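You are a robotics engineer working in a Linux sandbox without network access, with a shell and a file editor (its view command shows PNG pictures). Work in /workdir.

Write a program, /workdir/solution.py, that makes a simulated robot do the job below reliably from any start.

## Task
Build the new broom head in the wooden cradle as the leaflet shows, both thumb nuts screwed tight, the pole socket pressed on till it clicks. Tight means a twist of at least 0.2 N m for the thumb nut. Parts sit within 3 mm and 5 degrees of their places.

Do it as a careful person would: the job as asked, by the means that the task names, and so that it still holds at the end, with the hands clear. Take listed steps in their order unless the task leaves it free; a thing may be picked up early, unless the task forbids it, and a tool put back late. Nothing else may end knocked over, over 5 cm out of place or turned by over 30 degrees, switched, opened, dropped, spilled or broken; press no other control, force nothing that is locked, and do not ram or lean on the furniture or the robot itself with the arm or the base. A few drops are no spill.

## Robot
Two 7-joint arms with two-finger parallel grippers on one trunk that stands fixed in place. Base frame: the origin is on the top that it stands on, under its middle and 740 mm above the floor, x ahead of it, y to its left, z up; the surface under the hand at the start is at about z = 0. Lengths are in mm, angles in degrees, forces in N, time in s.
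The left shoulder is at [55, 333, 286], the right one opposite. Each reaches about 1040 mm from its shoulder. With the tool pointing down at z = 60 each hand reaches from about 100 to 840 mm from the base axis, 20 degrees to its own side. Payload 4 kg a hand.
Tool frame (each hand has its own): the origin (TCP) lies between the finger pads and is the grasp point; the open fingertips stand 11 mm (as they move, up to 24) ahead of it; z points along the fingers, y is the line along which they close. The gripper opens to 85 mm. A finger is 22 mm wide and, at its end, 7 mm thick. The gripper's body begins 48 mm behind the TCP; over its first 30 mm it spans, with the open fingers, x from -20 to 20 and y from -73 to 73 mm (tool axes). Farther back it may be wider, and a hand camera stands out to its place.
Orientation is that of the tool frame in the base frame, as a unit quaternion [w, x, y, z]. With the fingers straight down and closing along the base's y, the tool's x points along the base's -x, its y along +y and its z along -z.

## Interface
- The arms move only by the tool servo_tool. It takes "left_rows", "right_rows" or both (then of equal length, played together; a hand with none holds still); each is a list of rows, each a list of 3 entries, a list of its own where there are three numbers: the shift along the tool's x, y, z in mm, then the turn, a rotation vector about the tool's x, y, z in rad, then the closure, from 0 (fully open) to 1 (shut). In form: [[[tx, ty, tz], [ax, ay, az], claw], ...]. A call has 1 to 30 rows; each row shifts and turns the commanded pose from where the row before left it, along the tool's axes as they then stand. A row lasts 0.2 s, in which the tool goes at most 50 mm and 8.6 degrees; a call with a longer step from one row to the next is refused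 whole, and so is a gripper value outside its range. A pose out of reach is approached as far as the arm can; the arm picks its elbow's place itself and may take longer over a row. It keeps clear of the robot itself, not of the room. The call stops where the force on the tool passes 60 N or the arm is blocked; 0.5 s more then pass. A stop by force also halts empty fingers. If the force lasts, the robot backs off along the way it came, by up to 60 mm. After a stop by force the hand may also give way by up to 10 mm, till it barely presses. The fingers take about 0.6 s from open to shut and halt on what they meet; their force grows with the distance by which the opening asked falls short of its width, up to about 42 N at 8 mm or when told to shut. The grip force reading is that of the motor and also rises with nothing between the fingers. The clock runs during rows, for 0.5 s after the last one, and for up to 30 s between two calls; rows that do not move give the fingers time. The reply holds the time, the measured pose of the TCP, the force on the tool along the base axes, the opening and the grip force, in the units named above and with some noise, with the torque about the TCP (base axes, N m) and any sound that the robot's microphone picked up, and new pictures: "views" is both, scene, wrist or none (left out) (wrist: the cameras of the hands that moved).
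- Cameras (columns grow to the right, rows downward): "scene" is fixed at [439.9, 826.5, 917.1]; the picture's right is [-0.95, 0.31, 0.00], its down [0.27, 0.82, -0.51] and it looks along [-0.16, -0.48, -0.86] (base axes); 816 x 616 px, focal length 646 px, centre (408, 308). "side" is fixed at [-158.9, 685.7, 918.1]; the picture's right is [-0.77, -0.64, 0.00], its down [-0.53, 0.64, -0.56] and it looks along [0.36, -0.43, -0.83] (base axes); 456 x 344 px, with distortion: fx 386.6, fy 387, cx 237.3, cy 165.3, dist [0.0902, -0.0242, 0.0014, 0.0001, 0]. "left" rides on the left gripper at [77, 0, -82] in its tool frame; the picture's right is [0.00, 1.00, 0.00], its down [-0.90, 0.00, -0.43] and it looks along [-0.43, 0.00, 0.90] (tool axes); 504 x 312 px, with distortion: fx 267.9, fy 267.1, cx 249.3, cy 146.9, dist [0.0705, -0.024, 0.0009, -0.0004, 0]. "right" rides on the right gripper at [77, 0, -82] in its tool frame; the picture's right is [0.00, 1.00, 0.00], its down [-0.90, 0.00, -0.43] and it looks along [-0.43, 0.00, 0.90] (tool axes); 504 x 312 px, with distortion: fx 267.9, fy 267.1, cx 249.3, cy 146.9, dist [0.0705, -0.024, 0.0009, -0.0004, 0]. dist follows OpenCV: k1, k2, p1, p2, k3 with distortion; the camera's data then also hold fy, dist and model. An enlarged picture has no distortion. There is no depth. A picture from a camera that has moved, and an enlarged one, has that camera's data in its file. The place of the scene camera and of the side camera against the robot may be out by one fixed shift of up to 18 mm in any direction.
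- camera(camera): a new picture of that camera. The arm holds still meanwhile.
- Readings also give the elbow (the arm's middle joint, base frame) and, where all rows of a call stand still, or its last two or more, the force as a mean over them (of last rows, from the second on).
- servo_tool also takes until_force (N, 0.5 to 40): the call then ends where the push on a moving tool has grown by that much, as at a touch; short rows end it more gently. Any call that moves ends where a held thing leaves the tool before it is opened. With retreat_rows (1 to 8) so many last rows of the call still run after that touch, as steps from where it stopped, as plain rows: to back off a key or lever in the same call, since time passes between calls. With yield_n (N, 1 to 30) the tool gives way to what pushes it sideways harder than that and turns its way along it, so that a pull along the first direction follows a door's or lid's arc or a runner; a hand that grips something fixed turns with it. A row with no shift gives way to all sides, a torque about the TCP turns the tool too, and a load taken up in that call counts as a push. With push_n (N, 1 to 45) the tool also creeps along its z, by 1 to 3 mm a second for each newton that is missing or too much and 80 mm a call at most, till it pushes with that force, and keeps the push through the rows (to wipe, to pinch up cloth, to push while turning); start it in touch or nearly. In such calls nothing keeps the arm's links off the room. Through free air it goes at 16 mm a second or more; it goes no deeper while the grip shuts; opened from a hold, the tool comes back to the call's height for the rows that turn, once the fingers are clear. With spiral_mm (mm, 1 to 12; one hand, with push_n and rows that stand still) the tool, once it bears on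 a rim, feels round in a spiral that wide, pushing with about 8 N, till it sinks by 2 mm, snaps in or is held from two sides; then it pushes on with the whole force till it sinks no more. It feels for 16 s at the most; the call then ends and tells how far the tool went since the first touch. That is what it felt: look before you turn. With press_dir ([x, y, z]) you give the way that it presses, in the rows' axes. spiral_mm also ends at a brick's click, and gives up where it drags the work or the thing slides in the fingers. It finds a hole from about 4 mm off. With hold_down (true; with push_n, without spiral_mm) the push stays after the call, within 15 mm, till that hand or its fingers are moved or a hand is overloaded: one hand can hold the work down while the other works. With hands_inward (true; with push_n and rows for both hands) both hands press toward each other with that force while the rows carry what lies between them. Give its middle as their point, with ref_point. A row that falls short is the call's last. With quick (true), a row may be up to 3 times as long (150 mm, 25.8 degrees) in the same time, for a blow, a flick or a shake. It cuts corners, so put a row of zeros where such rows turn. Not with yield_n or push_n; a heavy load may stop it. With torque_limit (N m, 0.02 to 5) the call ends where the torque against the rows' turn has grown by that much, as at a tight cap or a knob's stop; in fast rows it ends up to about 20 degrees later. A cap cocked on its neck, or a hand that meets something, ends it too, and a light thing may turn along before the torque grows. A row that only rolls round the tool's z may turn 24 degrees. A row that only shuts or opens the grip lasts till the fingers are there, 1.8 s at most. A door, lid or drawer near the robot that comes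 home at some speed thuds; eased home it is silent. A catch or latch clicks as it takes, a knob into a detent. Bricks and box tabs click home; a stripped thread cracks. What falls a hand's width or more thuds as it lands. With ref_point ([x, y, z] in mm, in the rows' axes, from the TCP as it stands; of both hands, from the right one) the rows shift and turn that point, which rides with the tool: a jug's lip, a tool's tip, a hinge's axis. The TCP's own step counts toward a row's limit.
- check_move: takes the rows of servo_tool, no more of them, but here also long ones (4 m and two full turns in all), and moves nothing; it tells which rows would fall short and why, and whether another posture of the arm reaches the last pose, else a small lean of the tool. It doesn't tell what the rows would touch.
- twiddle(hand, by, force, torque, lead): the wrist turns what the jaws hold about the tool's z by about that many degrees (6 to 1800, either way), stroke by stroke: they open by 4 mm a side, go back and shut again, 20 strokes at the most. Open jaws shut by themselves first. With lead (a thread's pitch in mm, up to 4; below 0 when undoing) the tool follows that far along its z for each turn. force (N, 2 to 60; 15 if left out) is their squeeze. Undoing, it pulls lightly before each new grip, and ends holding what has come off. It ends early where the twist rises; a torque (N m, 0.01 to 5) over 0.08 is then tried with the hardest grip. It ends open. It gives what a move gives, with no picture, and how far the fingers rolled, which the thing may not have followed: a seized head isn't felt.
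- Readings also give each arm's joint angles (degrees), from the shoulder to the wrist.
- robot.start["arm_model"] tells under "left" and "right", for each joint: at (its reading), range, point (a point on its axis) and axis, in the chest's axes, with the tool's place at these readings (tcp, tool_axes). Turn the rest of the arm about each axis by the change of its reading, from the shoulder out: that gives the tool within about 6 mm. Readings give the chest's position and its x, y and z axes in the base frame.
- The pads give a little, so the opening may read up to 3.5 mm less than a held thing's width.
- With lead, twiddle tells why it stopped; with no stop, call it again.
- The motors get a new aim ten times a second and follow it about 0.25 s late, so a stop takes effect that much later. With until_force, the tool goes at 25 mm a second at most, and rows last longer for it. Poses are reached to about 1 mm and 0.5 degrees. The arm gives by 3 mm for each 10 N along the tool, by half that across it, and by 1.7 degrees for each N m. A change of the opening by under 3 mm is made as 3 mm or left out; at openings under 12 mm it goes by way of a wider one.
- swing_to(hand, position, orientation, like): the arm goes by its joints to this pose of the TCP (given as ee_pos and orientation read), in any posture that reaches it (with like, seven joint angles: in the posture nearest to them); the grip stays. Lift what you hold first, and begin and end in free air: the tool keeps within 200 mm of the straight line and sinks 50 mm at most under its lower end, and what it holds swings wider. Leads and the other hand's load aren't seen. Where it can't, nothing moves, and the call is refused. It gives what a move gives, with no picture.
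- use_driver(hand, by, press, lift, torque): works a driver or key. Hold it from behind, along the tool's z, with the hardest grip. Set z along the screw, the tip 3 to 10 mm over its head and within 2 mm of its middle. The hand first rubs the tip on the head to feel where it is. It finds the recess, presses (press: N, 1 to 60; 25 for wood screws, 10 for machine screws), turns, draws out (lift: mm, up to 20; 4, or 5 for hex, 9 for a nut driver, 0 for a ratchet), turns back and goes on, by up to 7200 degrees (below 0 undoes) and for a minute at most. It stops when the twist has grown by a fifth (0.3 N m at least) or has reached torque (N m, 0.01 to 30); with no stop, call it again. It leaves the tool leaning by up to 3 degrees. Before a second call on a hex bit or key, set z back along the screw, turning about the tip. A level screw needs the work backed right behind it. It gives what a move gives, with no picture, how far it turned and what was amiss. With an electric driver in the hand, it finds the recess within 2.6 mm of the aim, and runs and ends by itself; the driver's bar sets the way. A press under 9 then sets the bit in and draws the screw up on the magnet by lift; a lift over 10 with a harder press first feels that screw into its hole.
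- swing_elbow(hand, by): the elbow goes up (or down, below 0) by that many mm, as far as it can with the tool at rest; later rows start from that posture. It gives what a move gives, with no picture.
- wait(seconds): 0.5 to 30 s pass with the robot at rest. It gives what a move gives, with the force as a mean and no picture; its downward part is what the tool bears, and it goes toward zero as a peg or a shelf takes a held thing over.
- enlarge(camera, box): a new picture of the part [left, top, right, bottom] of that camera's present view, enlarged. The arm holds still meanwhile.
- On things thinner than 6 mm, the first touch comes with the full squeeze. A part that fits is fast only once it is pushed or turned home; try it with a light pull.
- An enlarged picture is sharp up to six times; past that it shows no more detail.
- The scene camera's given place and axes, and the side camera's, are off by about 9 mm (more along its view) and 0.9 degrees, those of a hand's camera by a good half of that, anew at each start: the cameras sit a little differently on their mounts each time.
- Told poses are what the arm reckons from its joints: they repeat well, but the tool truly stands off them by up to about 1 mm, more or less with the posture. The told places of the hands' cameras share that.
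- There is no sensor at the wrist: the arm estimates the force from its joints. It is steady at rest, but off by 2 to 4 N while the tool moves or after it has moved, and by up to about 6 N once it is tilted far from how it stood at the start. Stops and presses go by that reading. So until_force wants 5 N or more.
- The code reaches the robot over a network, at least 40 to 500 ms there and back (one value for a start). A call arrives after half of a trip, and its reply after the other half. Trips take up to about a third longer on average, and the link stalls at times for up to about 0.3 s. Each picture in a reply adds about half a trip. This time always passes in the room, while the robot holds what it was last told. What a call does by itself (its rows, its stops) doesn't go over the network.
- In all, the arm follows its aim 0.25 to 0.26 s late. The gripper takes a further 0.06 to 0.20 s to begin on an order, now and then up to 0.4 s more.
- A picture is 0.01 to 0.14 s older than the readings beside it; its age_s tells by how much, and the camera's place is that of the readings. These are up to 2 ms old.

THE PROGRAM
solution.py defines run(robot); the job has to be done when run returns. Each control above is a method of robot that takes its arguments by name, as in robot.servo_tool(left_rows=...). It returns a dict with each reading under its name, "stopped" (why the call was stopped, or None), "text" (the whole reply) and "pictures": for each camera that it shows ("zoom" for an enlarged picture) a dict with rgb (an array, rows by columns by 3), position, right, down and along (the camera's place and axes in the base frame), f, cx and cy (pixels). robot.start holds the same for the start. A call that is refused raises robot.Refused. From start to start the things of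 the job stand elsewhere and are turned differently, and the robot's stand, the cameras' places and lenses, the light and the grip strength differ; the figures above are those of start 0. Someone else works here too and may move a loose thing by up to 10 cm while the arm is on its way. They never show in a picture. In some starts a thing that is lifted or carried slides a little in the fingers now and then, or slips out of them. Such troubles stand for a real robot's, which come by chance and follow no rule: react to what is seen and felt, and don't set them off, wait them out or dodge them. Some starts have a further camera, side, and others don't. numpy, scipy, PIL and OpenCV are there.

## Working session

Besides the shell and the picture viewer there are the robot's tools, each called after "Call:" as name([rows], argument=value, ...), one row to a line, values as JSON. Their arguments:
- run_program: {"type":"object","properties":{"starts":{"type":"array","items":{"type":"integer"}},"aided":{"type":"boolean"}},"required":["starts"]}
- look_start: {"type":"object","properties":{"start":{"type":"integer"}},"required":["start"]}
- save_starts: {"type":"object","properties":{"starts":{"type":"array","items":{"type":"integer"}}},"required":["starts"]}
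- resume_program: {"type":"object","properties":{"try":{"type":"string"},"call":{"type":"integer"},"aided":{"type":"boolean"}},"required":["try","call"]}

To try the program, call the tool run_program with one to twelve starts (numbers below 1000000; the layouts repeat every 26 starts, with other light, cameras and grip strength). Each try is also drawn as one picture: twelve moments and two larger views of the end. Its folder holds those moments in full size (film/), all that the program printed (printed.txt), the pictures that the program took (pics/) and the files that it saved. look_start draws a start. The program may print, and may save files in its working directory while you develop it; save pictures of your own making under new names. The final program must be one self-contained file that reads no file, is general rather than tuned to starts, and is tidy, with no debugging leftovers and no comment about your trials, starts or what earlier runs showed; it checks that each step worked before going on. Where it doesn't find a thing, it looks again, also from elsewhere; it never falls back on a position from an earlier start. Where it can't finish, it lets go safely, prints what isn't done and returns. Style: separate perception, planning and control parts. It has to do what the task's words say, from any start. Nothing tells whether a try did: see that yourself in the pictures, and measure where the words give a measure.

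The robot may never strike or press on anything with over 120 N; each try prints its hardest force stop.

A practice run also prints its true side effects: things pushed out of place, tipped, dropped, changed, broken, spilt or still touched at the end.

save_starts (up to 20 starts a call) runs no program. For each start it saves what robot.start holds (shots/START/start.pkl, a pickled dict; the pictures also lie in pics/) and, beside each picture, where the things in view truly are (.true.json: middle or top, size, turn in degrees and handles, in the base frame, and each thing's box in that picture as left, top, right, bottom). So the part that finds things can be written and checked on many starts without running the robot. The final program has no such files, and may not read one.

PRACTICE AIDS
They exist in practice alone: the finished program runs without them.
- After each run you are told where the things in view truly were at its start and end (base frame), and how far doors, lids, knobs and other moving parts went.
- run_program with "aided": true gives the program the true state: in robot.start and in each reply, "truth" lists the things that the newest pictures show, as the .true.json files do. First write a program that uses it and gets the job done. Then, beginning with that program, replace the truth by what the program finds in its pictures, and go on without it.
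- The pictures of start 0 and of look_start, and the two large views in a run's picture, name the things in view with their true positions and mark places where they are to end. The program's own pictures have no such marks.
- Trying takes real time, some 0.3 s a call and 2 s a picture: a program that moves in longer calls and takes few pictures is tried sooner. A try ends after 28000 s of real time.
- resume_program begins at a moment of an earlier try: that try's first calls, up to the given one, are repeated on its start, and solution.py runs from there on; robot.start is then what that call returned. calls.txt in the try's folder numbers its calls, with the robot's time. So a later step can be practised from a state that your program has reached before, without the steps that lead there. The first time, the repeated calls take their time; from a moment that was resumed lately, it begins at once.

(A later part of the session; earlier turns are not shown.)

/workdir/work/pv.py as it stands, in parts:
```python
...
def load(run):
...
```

```bash
cd /workdir; cat src/10_parts.py
```

```text
# ======================================================================================
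# The parts and the hand. Each part has its origin under its middle and x along its length.
# ======================================================================================

STUD_X = 102.0
SIDES = (-1, 1)


def frame_shape():
    solids = [cone(2.9, 2.9, 11, 49, x=side * STUD_X) for side in SIDES]
    for side in SIDES:
        solids += [box(-114, 114, side * 22.7, side * 28, 0, 11.8), box(-114, 114, side * 2.5, side * 10.4, 0, 11.8),
                   box(side * 86.5, side * 114, -28, 28, 0, 11.8), box(-11.6, 11.6, side * 2.5, side * 28, 0, 11.8)]
        solids += [box(end * 80.6, end * 114, side * 2.5, side * 28, 0, 11.8) for end in SIDES]
    return Shape(solids)


def cradle_shape():
    solids = [slab(150.3, 45.2, 0, 11.5)]
    for end in SIDES:
        solids += [box(end * 98.7, end * 128.3, -37.9, 37.9, 1, 73.5),
                   box(end * 115.8, end * 128.3, -37.9, 37.9, 1, 81.7)]
        solids += [box(end * 98.7, end * 128.3, side * 29.5, side * 37.9, 1, 81.7) for side in SIDES]
    return Shape(solids)


SHAPES = {
    "cradle": cradle_shape(),
    "frame": frame_shape(),
    "strip": Shape([slab(85.4, 1.75, 0, 68), slab(88, 4.4, 67, 70), slab(15.7, 4.3, 69, 87.7)]),
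    "block": Shape([slab(32.2, 4.4, 0, 55), slab(33.7, 5.55, 54.3, 68), slab(36.9, 7.4, 67, 70),
                    slab(17.7, 4.75, 69, 87.6)], spacing=2),
    "cover": Shape([slab(114.2, 28, 0, 25.9), cone(15, 15, 25, 28.8), cone(5.4, 5.4, 28, 45.4)],
                   hole(3.7, 25.9, 1, -STUD_X) + hole(3.7, 25.9, 1, STUD_X)),
    "nut": Shape([cone(8.6, 8.6, 0, 4), cone(8.6, 13.3, 3.2, 5.01), cone(13.3, 13.3, 5, 15.1),
                  cone(12.2, 12.2, 15, 16)], hole(3.3, 16, 1) + hole(4.1, 0, -1), spacing=2),
    "socket": Shape([cone(15, 15, 0, 26), cone(15, 13.2, 26, 60)], hole(7.4, 0, -1) + hole(9.1, 60, 1)),
    "strip holder": Shape([slab(100, 25, 0, 30)]),
    "block holder": Shape([slab(100, 50, 0, 36)]),
    "leaflet": Shape([Solid(rectangle(-210, 210, -96.5, 96.5), rectangle(-210, 210, -1, 1), 0, 265)], spacing=8),
    "carton": Shape([slab(125, 35, 0, 120)], spacing=6),
}

# Where each kind of part is set down: the part that carries it, and its places on that part.
SEATS = {"frame": ("cradle", [(0, 0, 74)]),
         "strip": ("frame", [(0, 0, -54.5)]),
         "block": ("frame", [(46.1 * end, 16.5 * side, -54.5) for end in SIDES for side in SIDES]),
         "cover": ("frame", [(0, 0, 12)]),
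         "nut": ("frame", [(STUD_X * end, 0, 43.5) for end in SIDES]),
         "socket": ("cover", [(0, 0, 39)])}
# How much farther down a part goes when it is screwed or pressed home.
HOME_TRAVEL = {"nut": 5.5, "socket": 10.0}
SEATED = 3.0  # a part this near the level of its seat is in it
ROUND = ("nut", "socket")

# The ways a thing can rest on the table, as rolls about its length; it starts in the first.
ROLLS = {"frame": (0, 90, 127), "cover": (0, 90, 139), "strip": (0, 87.7), "block": (0, 87.4),
         "nut": (0, 90, 180), "socket": (92.5, 0, 180)}
IN_HOLDER = {"strip": 6.0, "block": 6.0}
ALONG, ACROSS, UPWARD = np.eye(3)


def rest_pose(kind, x, y, heading, roll=None):
    """How a thing of this kind rests with its middle over a point, on the table or upright in its holder."""
    roll = ROLLS.get(kind, [0])[0] if roll is None else roll
    pose = turn("z", heading) @ turn("x", roll) @ shift(*-SHAPES[kind].middle)
    height = IN_HOLDER.get(kind, 0.0) if roll == 0 else 0.0
    return shift(x, y, height - carry(pose, SHAPES[kind].corners)[:, 2].min()) @ pose


class Grip(NamedTuple):
    """A place on a part for the pads."""
    point: tuple
    width: float
    floor: float = -np.inf  # a grip that can seat the part keeps the fingertips above this height on it
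    cost: float = 0.0
    closing: np.ndarray = ACROSS
    offsets: tuple = (0,)  # how far to the side of the point the middle of the pads may lie


GRIPS = {"frame": [Grip((x, 0, 6), 56, 2.5, abs(x) / 20) for x in (0, -35, 35, -62, 62)],
         "strip": [Grip((0, 0, 80), 8.8, 72.5)],
         "block": [Grip((0, 0, 80), 9.9, 72.5)],
         "cover": [Grip((x, 0, 14), 56, 4, abs(x) / 20) for x in (0, -35, 35, -62, 62)],
         "nut": [Grip((0, 0, 9), 26.8, 2.5)],
         "socket": [Grip((0, 0, 24), 30, 4)]}
ASIDE = (-3, 3, -6, 6)
# Further grips, for a part that has fallen.
RESCUE_GRIPS = {
    "frame": [Grip((x, y, 5.9), 11.8, cost=2, closing=UPWARD) for x in (-60, 60) for y in (-24, 24)],
    "cover": [Grip((x, y, 13), 25.9, cost=2, closing=UPWARD) for x in (-60, 60) for y in (-24, 24)],
    "strip": [Grip((0, 0, 83), 31.4, cost=2, closing=ALONG)]
             + [Grip((x, 0, z), 3.5, cost=3) for x, z in ((-72, 45), (72, 45), (0, 12))]
             + [Grip((x, 0, 68), 8.8, cost=5) for x in (-70, -45, 45, 70)],
    "block": [Grip((0, 0, 55), 67.4, cost=1, closing=ALONG), Grip((0, 0, 28), 64.4, cost=3, closing=ALONG),
              Grip((0, 0, 83), 35.4, cost=4, closing=ALONG), Grip((0, 0, 20), 8.8, cost=3)],
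    "nut": [Grip((0, 0, 9), 26.8, 2.5, 1, offsets=ASIDE), Grip((0, 0, 8), 26.8, cost=2, offsets=(0, *ASIDE)),
            Grip((0, 0, 8), 16, cost=3, closing=UPWARD, offsets=(0, *ASIDE))],
    "socket": [Grip((0, 0, 24), 30, cost=2), Grip((0, 0, 45), 28.4, 4, 2),
               Grip((0, 0, 30), 60, cost=3, closing=UPWARD, offsets=(0, *ASIDE))]}

CAMERA_MOUNT = pose_of(np.array([[0, -0.9026, -0.4305], [1, 0, 0], [0, -0.4305, 0.9026]]), (77, 0, -82))


def fingertip(width):
    """How far the fingertips stand ahead of the TCP."""
    return np.interp(width, [0, 30, 56, 72, 85], [24, 23.5, 20, 16, 11])


def finger_solids(width):
    """The fingers as far as the hand camera sees them, in the tool frame."""
    half, tip = width / 2, fingertip(width)
    solids = []
    for side in SIDES:
        solids += [box(-11.5, 11.5, side * (half - 0.5), side * (half + 8), tip - 40, tip + 0.5),
                   box(-9, 9, side * half, side * (half + 14), tip - 45, tip - 12),
                   box(-19, 19, side * (half + 1), side * (half + 40), tip - 62, tip - 40)]
    return solids


class Thing:
    def __init__(self, kind, pose):
        self.kind = kind
        self.shape = SHAPES[kind]
        self.pose = pose
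        self.score = 0.0
        self.seated = False
        self.examined = False
        self.fallen = False
        self.origins = []  # the poses from which it has been picked up

    @property
    def middle(self):
        return carry(self.pose, self.shape.middle)

    @property
    def corners(self):
        return carry(self.pose, self.shape.corners)

    def level(self, height):
        """Stands the thing upright at a height, where it is."""
        heading = np.degrees(np.arctan2(self.pose[1, 0], self.pose[0, 0]))
        self.pose = shift(*self.middle[:2], height) @ turn("z", heading)

    def off_level(self, seat, travel=0.0):
        """How far the thing, at its worst end, is over a seat or under its travel; infinite where it is beside it."""
        local = inverse(seat) @ self.pose
        if np.hypot(*local[:2, 3]) > 7 or local[2, 2] < 0.9:
            return np.inf
        return max(local[2, 3], -travel - local[2, 3], 0) + np.abs(local[2, :2]) @ self.shape.high[:2]

    def sits_in(self, seat):
        return self.off_level(seat, HOME_TRAVEL.get(self.kind, 0.0)) < SEATED


class World:
    """What is known of the table: the things on it, and how far it is free of walls."""

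    def __init__(self, start):
        self.things = []
        self.left = max(415.0, start["left_ee_pos"][1] + 100)
        self.right = min(-415.0, start["right_ee_pos"][1] - 100)
        self.back = 630.0
        self.floor = 285.0

    def all(self, kind):
        return [thing for thing in self.things if thing.kind == kind]

    def loose(self, kind):
        return [thing for thing in self.all(kind) if not thing.seated]

    def besides(self, *excluded):
        return [thing for thing in self.things if thing not in excluded]

    def widen(self, back, left, right):
        """Takes the room to be free, but for a margin, as far as the table has been seen."""
        self.back = max(self.back, back - 25)
        self.left, self.right = max(self.left, left - 80), min(self.right, right + 80)

    def bounds(self, point=(0, 0), reach=np.inf):
        """The part of the table (x0, x1, y0, y1) within reach of a point."""
        x, y = point[:2]
        return (max(0, x - reach), min(self.back + 25, x + reach),
                max(self.right - 80, y - reach), min(self.left + 80, y + reach))

    def walls(self):
        """The limits of the free room to the back, left and right, moved out to where a fallen part lies."""
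        points = np.concatenate([[(self.back, self.left, 0), (self.back, self.right, 0)],
                                 *(thing.corners for thing in self.things if thing.fallen)])
        return points[:, 0].max(), points[:, 1].max(), points[:, 1].min()
```

```bash
cd /workdir/work; grep -n "" ../runs/036_start290/notes.txt | awk -F'[][]' '$2>=425 && $2<=480' | cut -c1-300; python3 - <<'E'
import pickle,numpy as np
np.set_printoptions(precision=1,suppress=True,linewidth=200)
L,S=pickle.load(open('../runs/036_start290/log.pkl','rb'))
for i in range(448,462):
    n,k,o=L[i]
    if 'clock' in o:
        print(i,n,k.get('hand'),np.round(k.get('like',[]),0),'\n    R',o['right_ee_pos'],o['right_joint angles'],o['right_elbow'],'\n    L',o['left_ee_pos'],o['left_joint angles'],(o['stopped'] or '')[:300])
print(S[458]['room'])
E
```

```text
121:[427] inspect cover r True sup 0.87 mid [410.4  -2.5  20.7] moved [ 0.1 -0.3 -0.3 -0.   0.  -0. ] TRUE-EST [ 0.6 -0.5 -0.7] tilt 141/141
122:[429] inspect cover r True sup 0.87 mid [410.3  -3.1  20.7] moved [-0.5  0.3  0.3 -0.   0.  -0. ] TRUE-EST [ 0.7  0.1 -0.7] tilt 141/141
123:[435] pick right cost 18.4 tilt 39 w 56.0 t 865
124:[435]    REFUSED swing_to {'position': array([426.2,  52.8, 343.7]), 'like': array([ 30.8,   6.9,  -5. , 132.7,  37.3, -30.5,  24.2])} it found no way there; nothing moved
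125:[437]    REFUSED swing_to {'position': array([418.9, 105.4, 360.3]), 'like': array([ 23. ,  38.6,   0. , 127.3,  57. , -91.8, -55.6])} it found no way there; nothing moved
126:[438]    REFUSED swing_to {'position': array([418.9, 105.4, 360.3]), 'like': array([ 23. ,  38.6,   0. , 127.3,  57. , -91.8, -55.6])} it found no way there; nothing moved
127:[447] watch cover r True sup 0.80 mid [384.7 150.8 321.7] moved [-0.8 -0.5  1.1  1.1 -0.1 -0.3] TRUE-EST [-0.7 -0.8 -0.7] tilt 81/81
128:[458]    921s/864 swing r [305.3, -188.9, 973.2] w 85.2 j7 13.1 F[1.8, 0.4, -4.5] M[0.08, -0.8, -0.11]  stopped (right hand): the arm was blocked (upper arm on something outside); the commanded pose is now the measured one the right upper arm leant on something, up to 81 N hardest press of base,
129:[458] hand_over TROUBLE the right arm was stopped on its way
130:[458] bring TROUBLE the right arm was stopped on its way
131:[459]    926s/868 swing r [414.3, -328.8, 763.3] w 85.2 j7 0.0 F[-0.9, -3.0, -1.3] M[0.21, -0.38, 0.32]   hardest press of base, trunk or arm so far: 78 N
132:[460]    928s/869 servo l [387.4, 153.7, 359.1] w 56.0 j7 88.4 F[0.1, 0.3, -2.1] M[-0.12, 0.05, 0.04]   hardest press of base, trunk or arm so far: 78 N
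133:[461]    929s/869 servo l [387.4, 153.5, 365.8] w 56.0 j7 87.5 F[-0.2, -0.3, -2.4] M[-0.13, -0.03, 0.09]   hardest press of base, trunk or arm so far: 78 N
134:[462]    935s/875 servo l [388.5, 154.1, 246.6] w 56.0 j7 101.1 F[1.1, -0.2, 1.0] M[0.22, -0.1, 0.06] {'until_force': 6}  hardest press of base, trunk or arm so far: 78 N
135:[463]    941s/879 servo l [390.4, 154.1, 153.0] w 56.0 j7 110.0 F[1.0, -0.2, -0.5] M[-0.13, -0.02, 0.16] {'until_force': 6} stopped in row 26 (left hand): the force on the tool changed by as much as was asked; the commanded pose now lies on the row's line, as far along as the tool go hardest pre
136:[463] touch_down err [ 3.   0.6 45.4] F [1.0, -0.2, -0.5]
137:[464]    942s/880 servo l [389.5, 154.9, 153.1] w 72.4 j7 110.1 F[0.8, -0.6, -0.3] M[-0.14, -0.02, 0.06]   hardest press of base, trunk or arm so far: 78 N
138:[465]    943s/881 servo l [401.1, 185.5, 164.8] w 72.4 j7 108.2 F[-0.7, -1.5, -0.8] M[-0.08, -0.11, 0.18]   hardest press of base, trunk or arm so far: 78 N
139:[466]    944s/882 servo l [413.1, 216.7, 176.7] w 85.2 j7 106.3 F[0.2, -1.3, -0.1] M[-0.1, -0.13, 0.15]   hardest press of base, trunk or arm so far: 78 N
140:[466] let_go 1
141:[467]    946s/883 swing l [327.7, 373.7, 209.3] w 85.2 j7 90.1 F[1.6, -0.5, -0.4] M[-0.25, 0.13, -0.06]   hardest press of base, trunk or arm so far: 78 N
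142:[470]    954s/892 swing l [278.9, 305.5, 372.3] w 85.2 j7 46.6 F[1.9, -0.2, 0.0] M[-0.15, 0.19, 0.33]   hardest press of base, trunk or arm so far: 78 N
143:[471]    957s/894 swing l [190.2, 272.0, 282.1] w 85.2 j7 26.4 F[1.2, 0.3, 3.7] M[-0.54, 0.19, 0.2]   hardest press of base, trunk or arm so far: 78 N
144:[472]    959s/894 swing l [194.1, 166.5, 235.4] w 85.2 j7 33.8 F[1.6, 1.9, 3.3] M[-0.75, 0.56, 0.01]   hardest press of base, trunk or arm so far: 78 N
145:[474] examine frame l True sup 0.80 mid [250.2 260.7  96.2] moved [ 1.1  1.3 -2.2 -0.4  0.5 -0.2] TRUE-EST [-0.2 -0.7  2.8] tilt 0/1
146:[475]    961s/897 swing l [185.0, 21.8, 301.3] w 85.2 j7 37.5 F[0.4, 1.0, 1.5] M[-0.3, 0.2, 0.0]   hardest press of base, trunk or arm so far: 78 N
147:[476]    964s/898 swing l [413.6, 328.9, 763.5] w 85.2 j7 -0.5 F[-0.7, 0.4, 0.9] M[-0.28, 0.24, -0.14]   hardest press of base, trunk or arm so far: 78 N
148:[477]    967s/901 swing r [434.8, -238.1, 612.6] w 85.2 j7 8.6 F[0.2, -2.6, 0.4] M[0.28, 0.03, 0.21]   hardest press of base, trunk or arm so far: 78 N
149:[478]    970s/903 swing r [397.5, 245.1, 538.5] w 85.2 j7 -3.8 F[-0.5, 0.8, -0.3] M[-0.2, -0.13, -0.04]   hardest press of base, trunk or arm so far: 78 N
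150:[479]    972s/904 swing r [251.5, 260.9, 219.8] w 85.2 j7 18.5 F[0.4, -0.3, 1.5] M[-0.05, 0.1, -0.07]   hardest press of base, trunk or arm so far: 78 N
151:[480]    974s/905 servo r [250.7, 260.9, 139.5] w 72.0 j7 18.3 F[0.1, -1.5, 0.7] M[0.17, -0.03, -0.1]   hardest press of base, trunk or arm so far: 78 N
448 swing_to left [-15.   2. -22.  85. -13. 101.  55.] 
    R [419.0, 105.2, 360.5] [20.7, 38.5, -3.1, 127.2, 57.2, -89.9, -54.4] [307.0, -241.9, 614.9] 
    L [331.7, 231.6, 424.1] [-12.4, 2.2, -18.5, 85.1, -13.0, 101.1, 55.0] 
449 swing_to left [-30.  36. -10.  85. -45. 110.  88.] 
    R [419.0, 105.2, 360.5] [20.7, 38.5, -3.1, 127.2, 57.2, -89.9, -54.4] [307.0, -241.9, 614.9] 
    L [429.1, 264.5, 366.3] [-30.7, 36.1, -11.4, 84.6, -44.1, 109.7, 87.6] 
450 servo_tool None [] 
    R [419.0, 105.1, 360.5] [20.7, 38.5, -3.1, 127.3, 57.2, -89.9, -54.4] [307.1, -242.9, 614.9] 
    L [402.2, 193.6, 339.7] [-26.1, 32.9, -13.5, 97.1, -46.7, 98.6, 90.6] 
451 servo_tool None [] 
    R [419.0, 105.2, 360.5] [20.7, 38.5, -3.1, 127.2, 57.2, -89.9, -54.4] [307.1, -242.9, 614.9] 
    L [397.3, 179.9, 335.0] [-25.1, 32.5, -13.9, 99.1, -47.4, 96.6, 91.0] 
452 servo_tool None [] 
    R [419.0, 105.2, 360.5] [20.7, 38.5, -3.1, 127.2, 57.2, -89.9, -54.4] [307.1, -242.9, 614.9] 
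    L [387.9, 153.4, 324.0] [-23.1, 32.1, -15.0, 103.0, -49.1, 92.2, 92.7] 
453 servo_tool None [] 
    R [419.1, 105.0, 359.7] [20.6, 38.6, -3.1, 127.2, 57.4, -89.9, -54.5] [307.1, -242.9, 614.9] 
    L [387.4, 153.7, 324.2] [-23.2, 31.9, -15.0, 103.1, -49.1, 92.2, 92.6] 
454 servo_tool None [] 
    R [418.7, 105.1, 360.7] [20.6, 38.5, -3.2, 127.2, 57.4, -89.8, -54.6] [307.1, -242.9, 614.9] 
    L [387.8, 153.5, 324.0] [-23.1, 32.1, -15.0, 103.0, -49.1, 92.3, 92.7] 
455 servo_tool None [] 
    R [413.6, 71.0, 355.3] [16.4, 38.6, -1.8, 130.5, 62.3, -93.1, -52.7] [313.0, -261.0, 615.1] 
    L [387.7, 153.5, 324.1] [-23.1, 32.0, -15.0, 103.0, -49.1, 92.3, 92.7] 
456 servo_tool None [] 
    R [399.7, -16.6, 340.1] [5.3, 40.6, 4.2, 136.1, 78.2, -101.2, -47.4] [334.0, -310.0, 604.9] 
    L [387.7, 153.4, 324.1] [-23.1, 32.0, -15.0, 103.0, -49.1, 92.3, 92.7] 
457 swing_to right [  0.   1.  -8. 109.  60. -40.  -6.] 
    R [591.3, -80.1, 611.5] [3.5, 1.3, -4.7, 108.6, 60.0, -39.6, -6.2] [69.0, -335.0, 706.9] 
    L [387.7, 153.5, 324.1] [-23.1, 32.0, -15.0, 103.0, -49.1, 92.3, 92.7] 
458 swing_to right [ -5. -38. -20.  81.  42.  22.  36.] 
    R [305.3, -188.9, 973.2] [29.4, -27.6, -22.6, 82.3, 86.3, 44.9, 13.1] [-108.9, -432.1, 658.0] 
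    L [387.8, 153.6, 324.1] [-23.1, 32.1, -15.0, 103.0, -49.1, 92.3, 92.7] stopped (right hand): the arm was blocked (upper arm on something outside); the commanded pose is now the measured one
459 swing_to right [  0. -25.   0.  75.   0.  60.   0.] 
    R [414.3, -328.8, 763.3] [0.2, -24.9, 0.1, 74.9, 0.1, 60.1, 0.0] [-117.1, -336.0, 667.0] 
    L [387.7, 153.6, 324.1] [-23.1, 32.0, -15.0, 103.0, -49.1, 92.3, 92.7] 
460 servo_tool None [] 
    R [414.3, -328.8, 763.4] [0.2, -24.9, 0.1, 74.9, 0.1, 60.1, 0.0] [-117.1, -336.0, 667.0] 
    L [387.4, 153.7, 359.1] [-23.6, 28.8, -15.6, 100.6, -50.0, 95.9, 88.4] 
461 servo_tool None [] 
    R [414.3, -328.8, 763.4] [0.2, -24.9, 0.1, 74.9, 0.1, 60.1, 0.0] [-117.1, -336.0, 667.0] 
    L [387.4, 153.5, 365.8] [-23.7, 28.2, -15.6, 100.1, -50.3, 96.6, 87.5] 
(np.float64(900.0), -415.0, np.float64(660.0), 0.0)
```

```bash
cd /workdir/work; cat sw.py; python3 sw.py 036 | tail -60
```

```text
import pickle,glob,sys,numpy as np
rows=[]
for f in sorted(sum((glob.glob(f'/workdir/runs/{p}*/log.pkl') for p in sys.argv[1:]),[])):
    L=pickle.load(open(f,'rb'));L=L[0] if isinstance(L,tuple) else L;R=dict(L[0][2])
    for i,(n,k,o) in enumerate(L):
        if n=='swing_to' and 'like' in k:
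            h=k['hand'];rows.append((f.split('/')[-2],i,h,np.array(R[h+'_joint angles']),np.array(k['like']),np.array(o[h+'_joint angles']),np.array(k['position'])))
        R.update({a:b for a,b in o.items() if a!='pictures'})
    del L
pickle.dump(rows,open('sw_%s.pkl'%sys.argv[1],'wb'))
d=np.array([np.abs(r[4]-r[5]).max() for r in rows]);print(len(d),np.histogram(d,[0,3,6,12,20,40,80,400])[0])
for r,x in zip(rows,d):
    if x>20: print(r[0][-3:],r[1],r[2][0],*(a.round().astype(int) for a in r[3:6]),int(x))
1857 [1555  215   58   15   13    1    0]
286 604 l [-99   6  24 128  -2  66   4] [-166    1   20  133   -5   65  -11] [-141    0   45  134   -5   65  -11] 25
286 712 l [-99   5  22 129  -2  66   2] [-167   -1   20  134   -5   65  -10] [-142   -1   45  135   -4   65  -11] 24
286 821 l [-97   6  25 129  -2  65   4] [-167    0   20  135   -5   64  -10] [-145   -1   42  136   -4   64  -10] 22
286 1033 l [-97   6  25 129  -2  65   4] [-167    0   20  135   -5   64  -10] [-145    0   42  135   -4   64  -10] 22
286 1356 l [-98   6  24 129  -2  66   3] [-167    0   20  134   -5   65  -10] [-136   -1   51  135   -4   65  -11] 31
286 1570 l [-98   6  23 129  -2  66   3] [-167    0   20  134   -5   64  -10] [-138   -1   50  135   -4   64  -10] 29
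290 458 r [  4   1  -5 109  60 -40  -6] [ -5 -38 -20  81  42  22  36] [ 29 -28 -23  82  86  45  13] 44
292 16 r [ -4  -6 -10  93  -9  91  19] [ 44   0   0 120   0  49 -89] [ 22   1 -23 119   0  49 -89] 22
296 453 r [ 68   4  -4  90  15  86 -72] [  6   0 -37 136  21  45 -78] [ 31  -1 -12 137  21  45 -79] 25
296 458 r [ -4  -3 -36 103  33  34 -44] [ 44  -1   0 105  34  97 -64] [ 14   0 -29 105  34  97 -63] 29
296 505 r [ 65   4  -6  90  15  86 -72] [ -5   0 -32 137  22  36 -76] [ 23  -1  -4 138  22  36 -77] 27
296 510 r [  7   2 -32 113   7  26 -28] [ 44  -1   0 105  34  97 -64] [ 12   0 -31 104  34  97 -63] 31
296 571 r [  6   4 -22 137   5  57 -77] [ 44  -1   0 105  34  97 -64] [ 15   0 -28 104  34  97 -64] 28
296 608 r [ 68   4  -3  90  15  86 -72] [  3   1 -26  95 -13  53 -34] [ 32   0   4  96 -14  54 -33] 30
```

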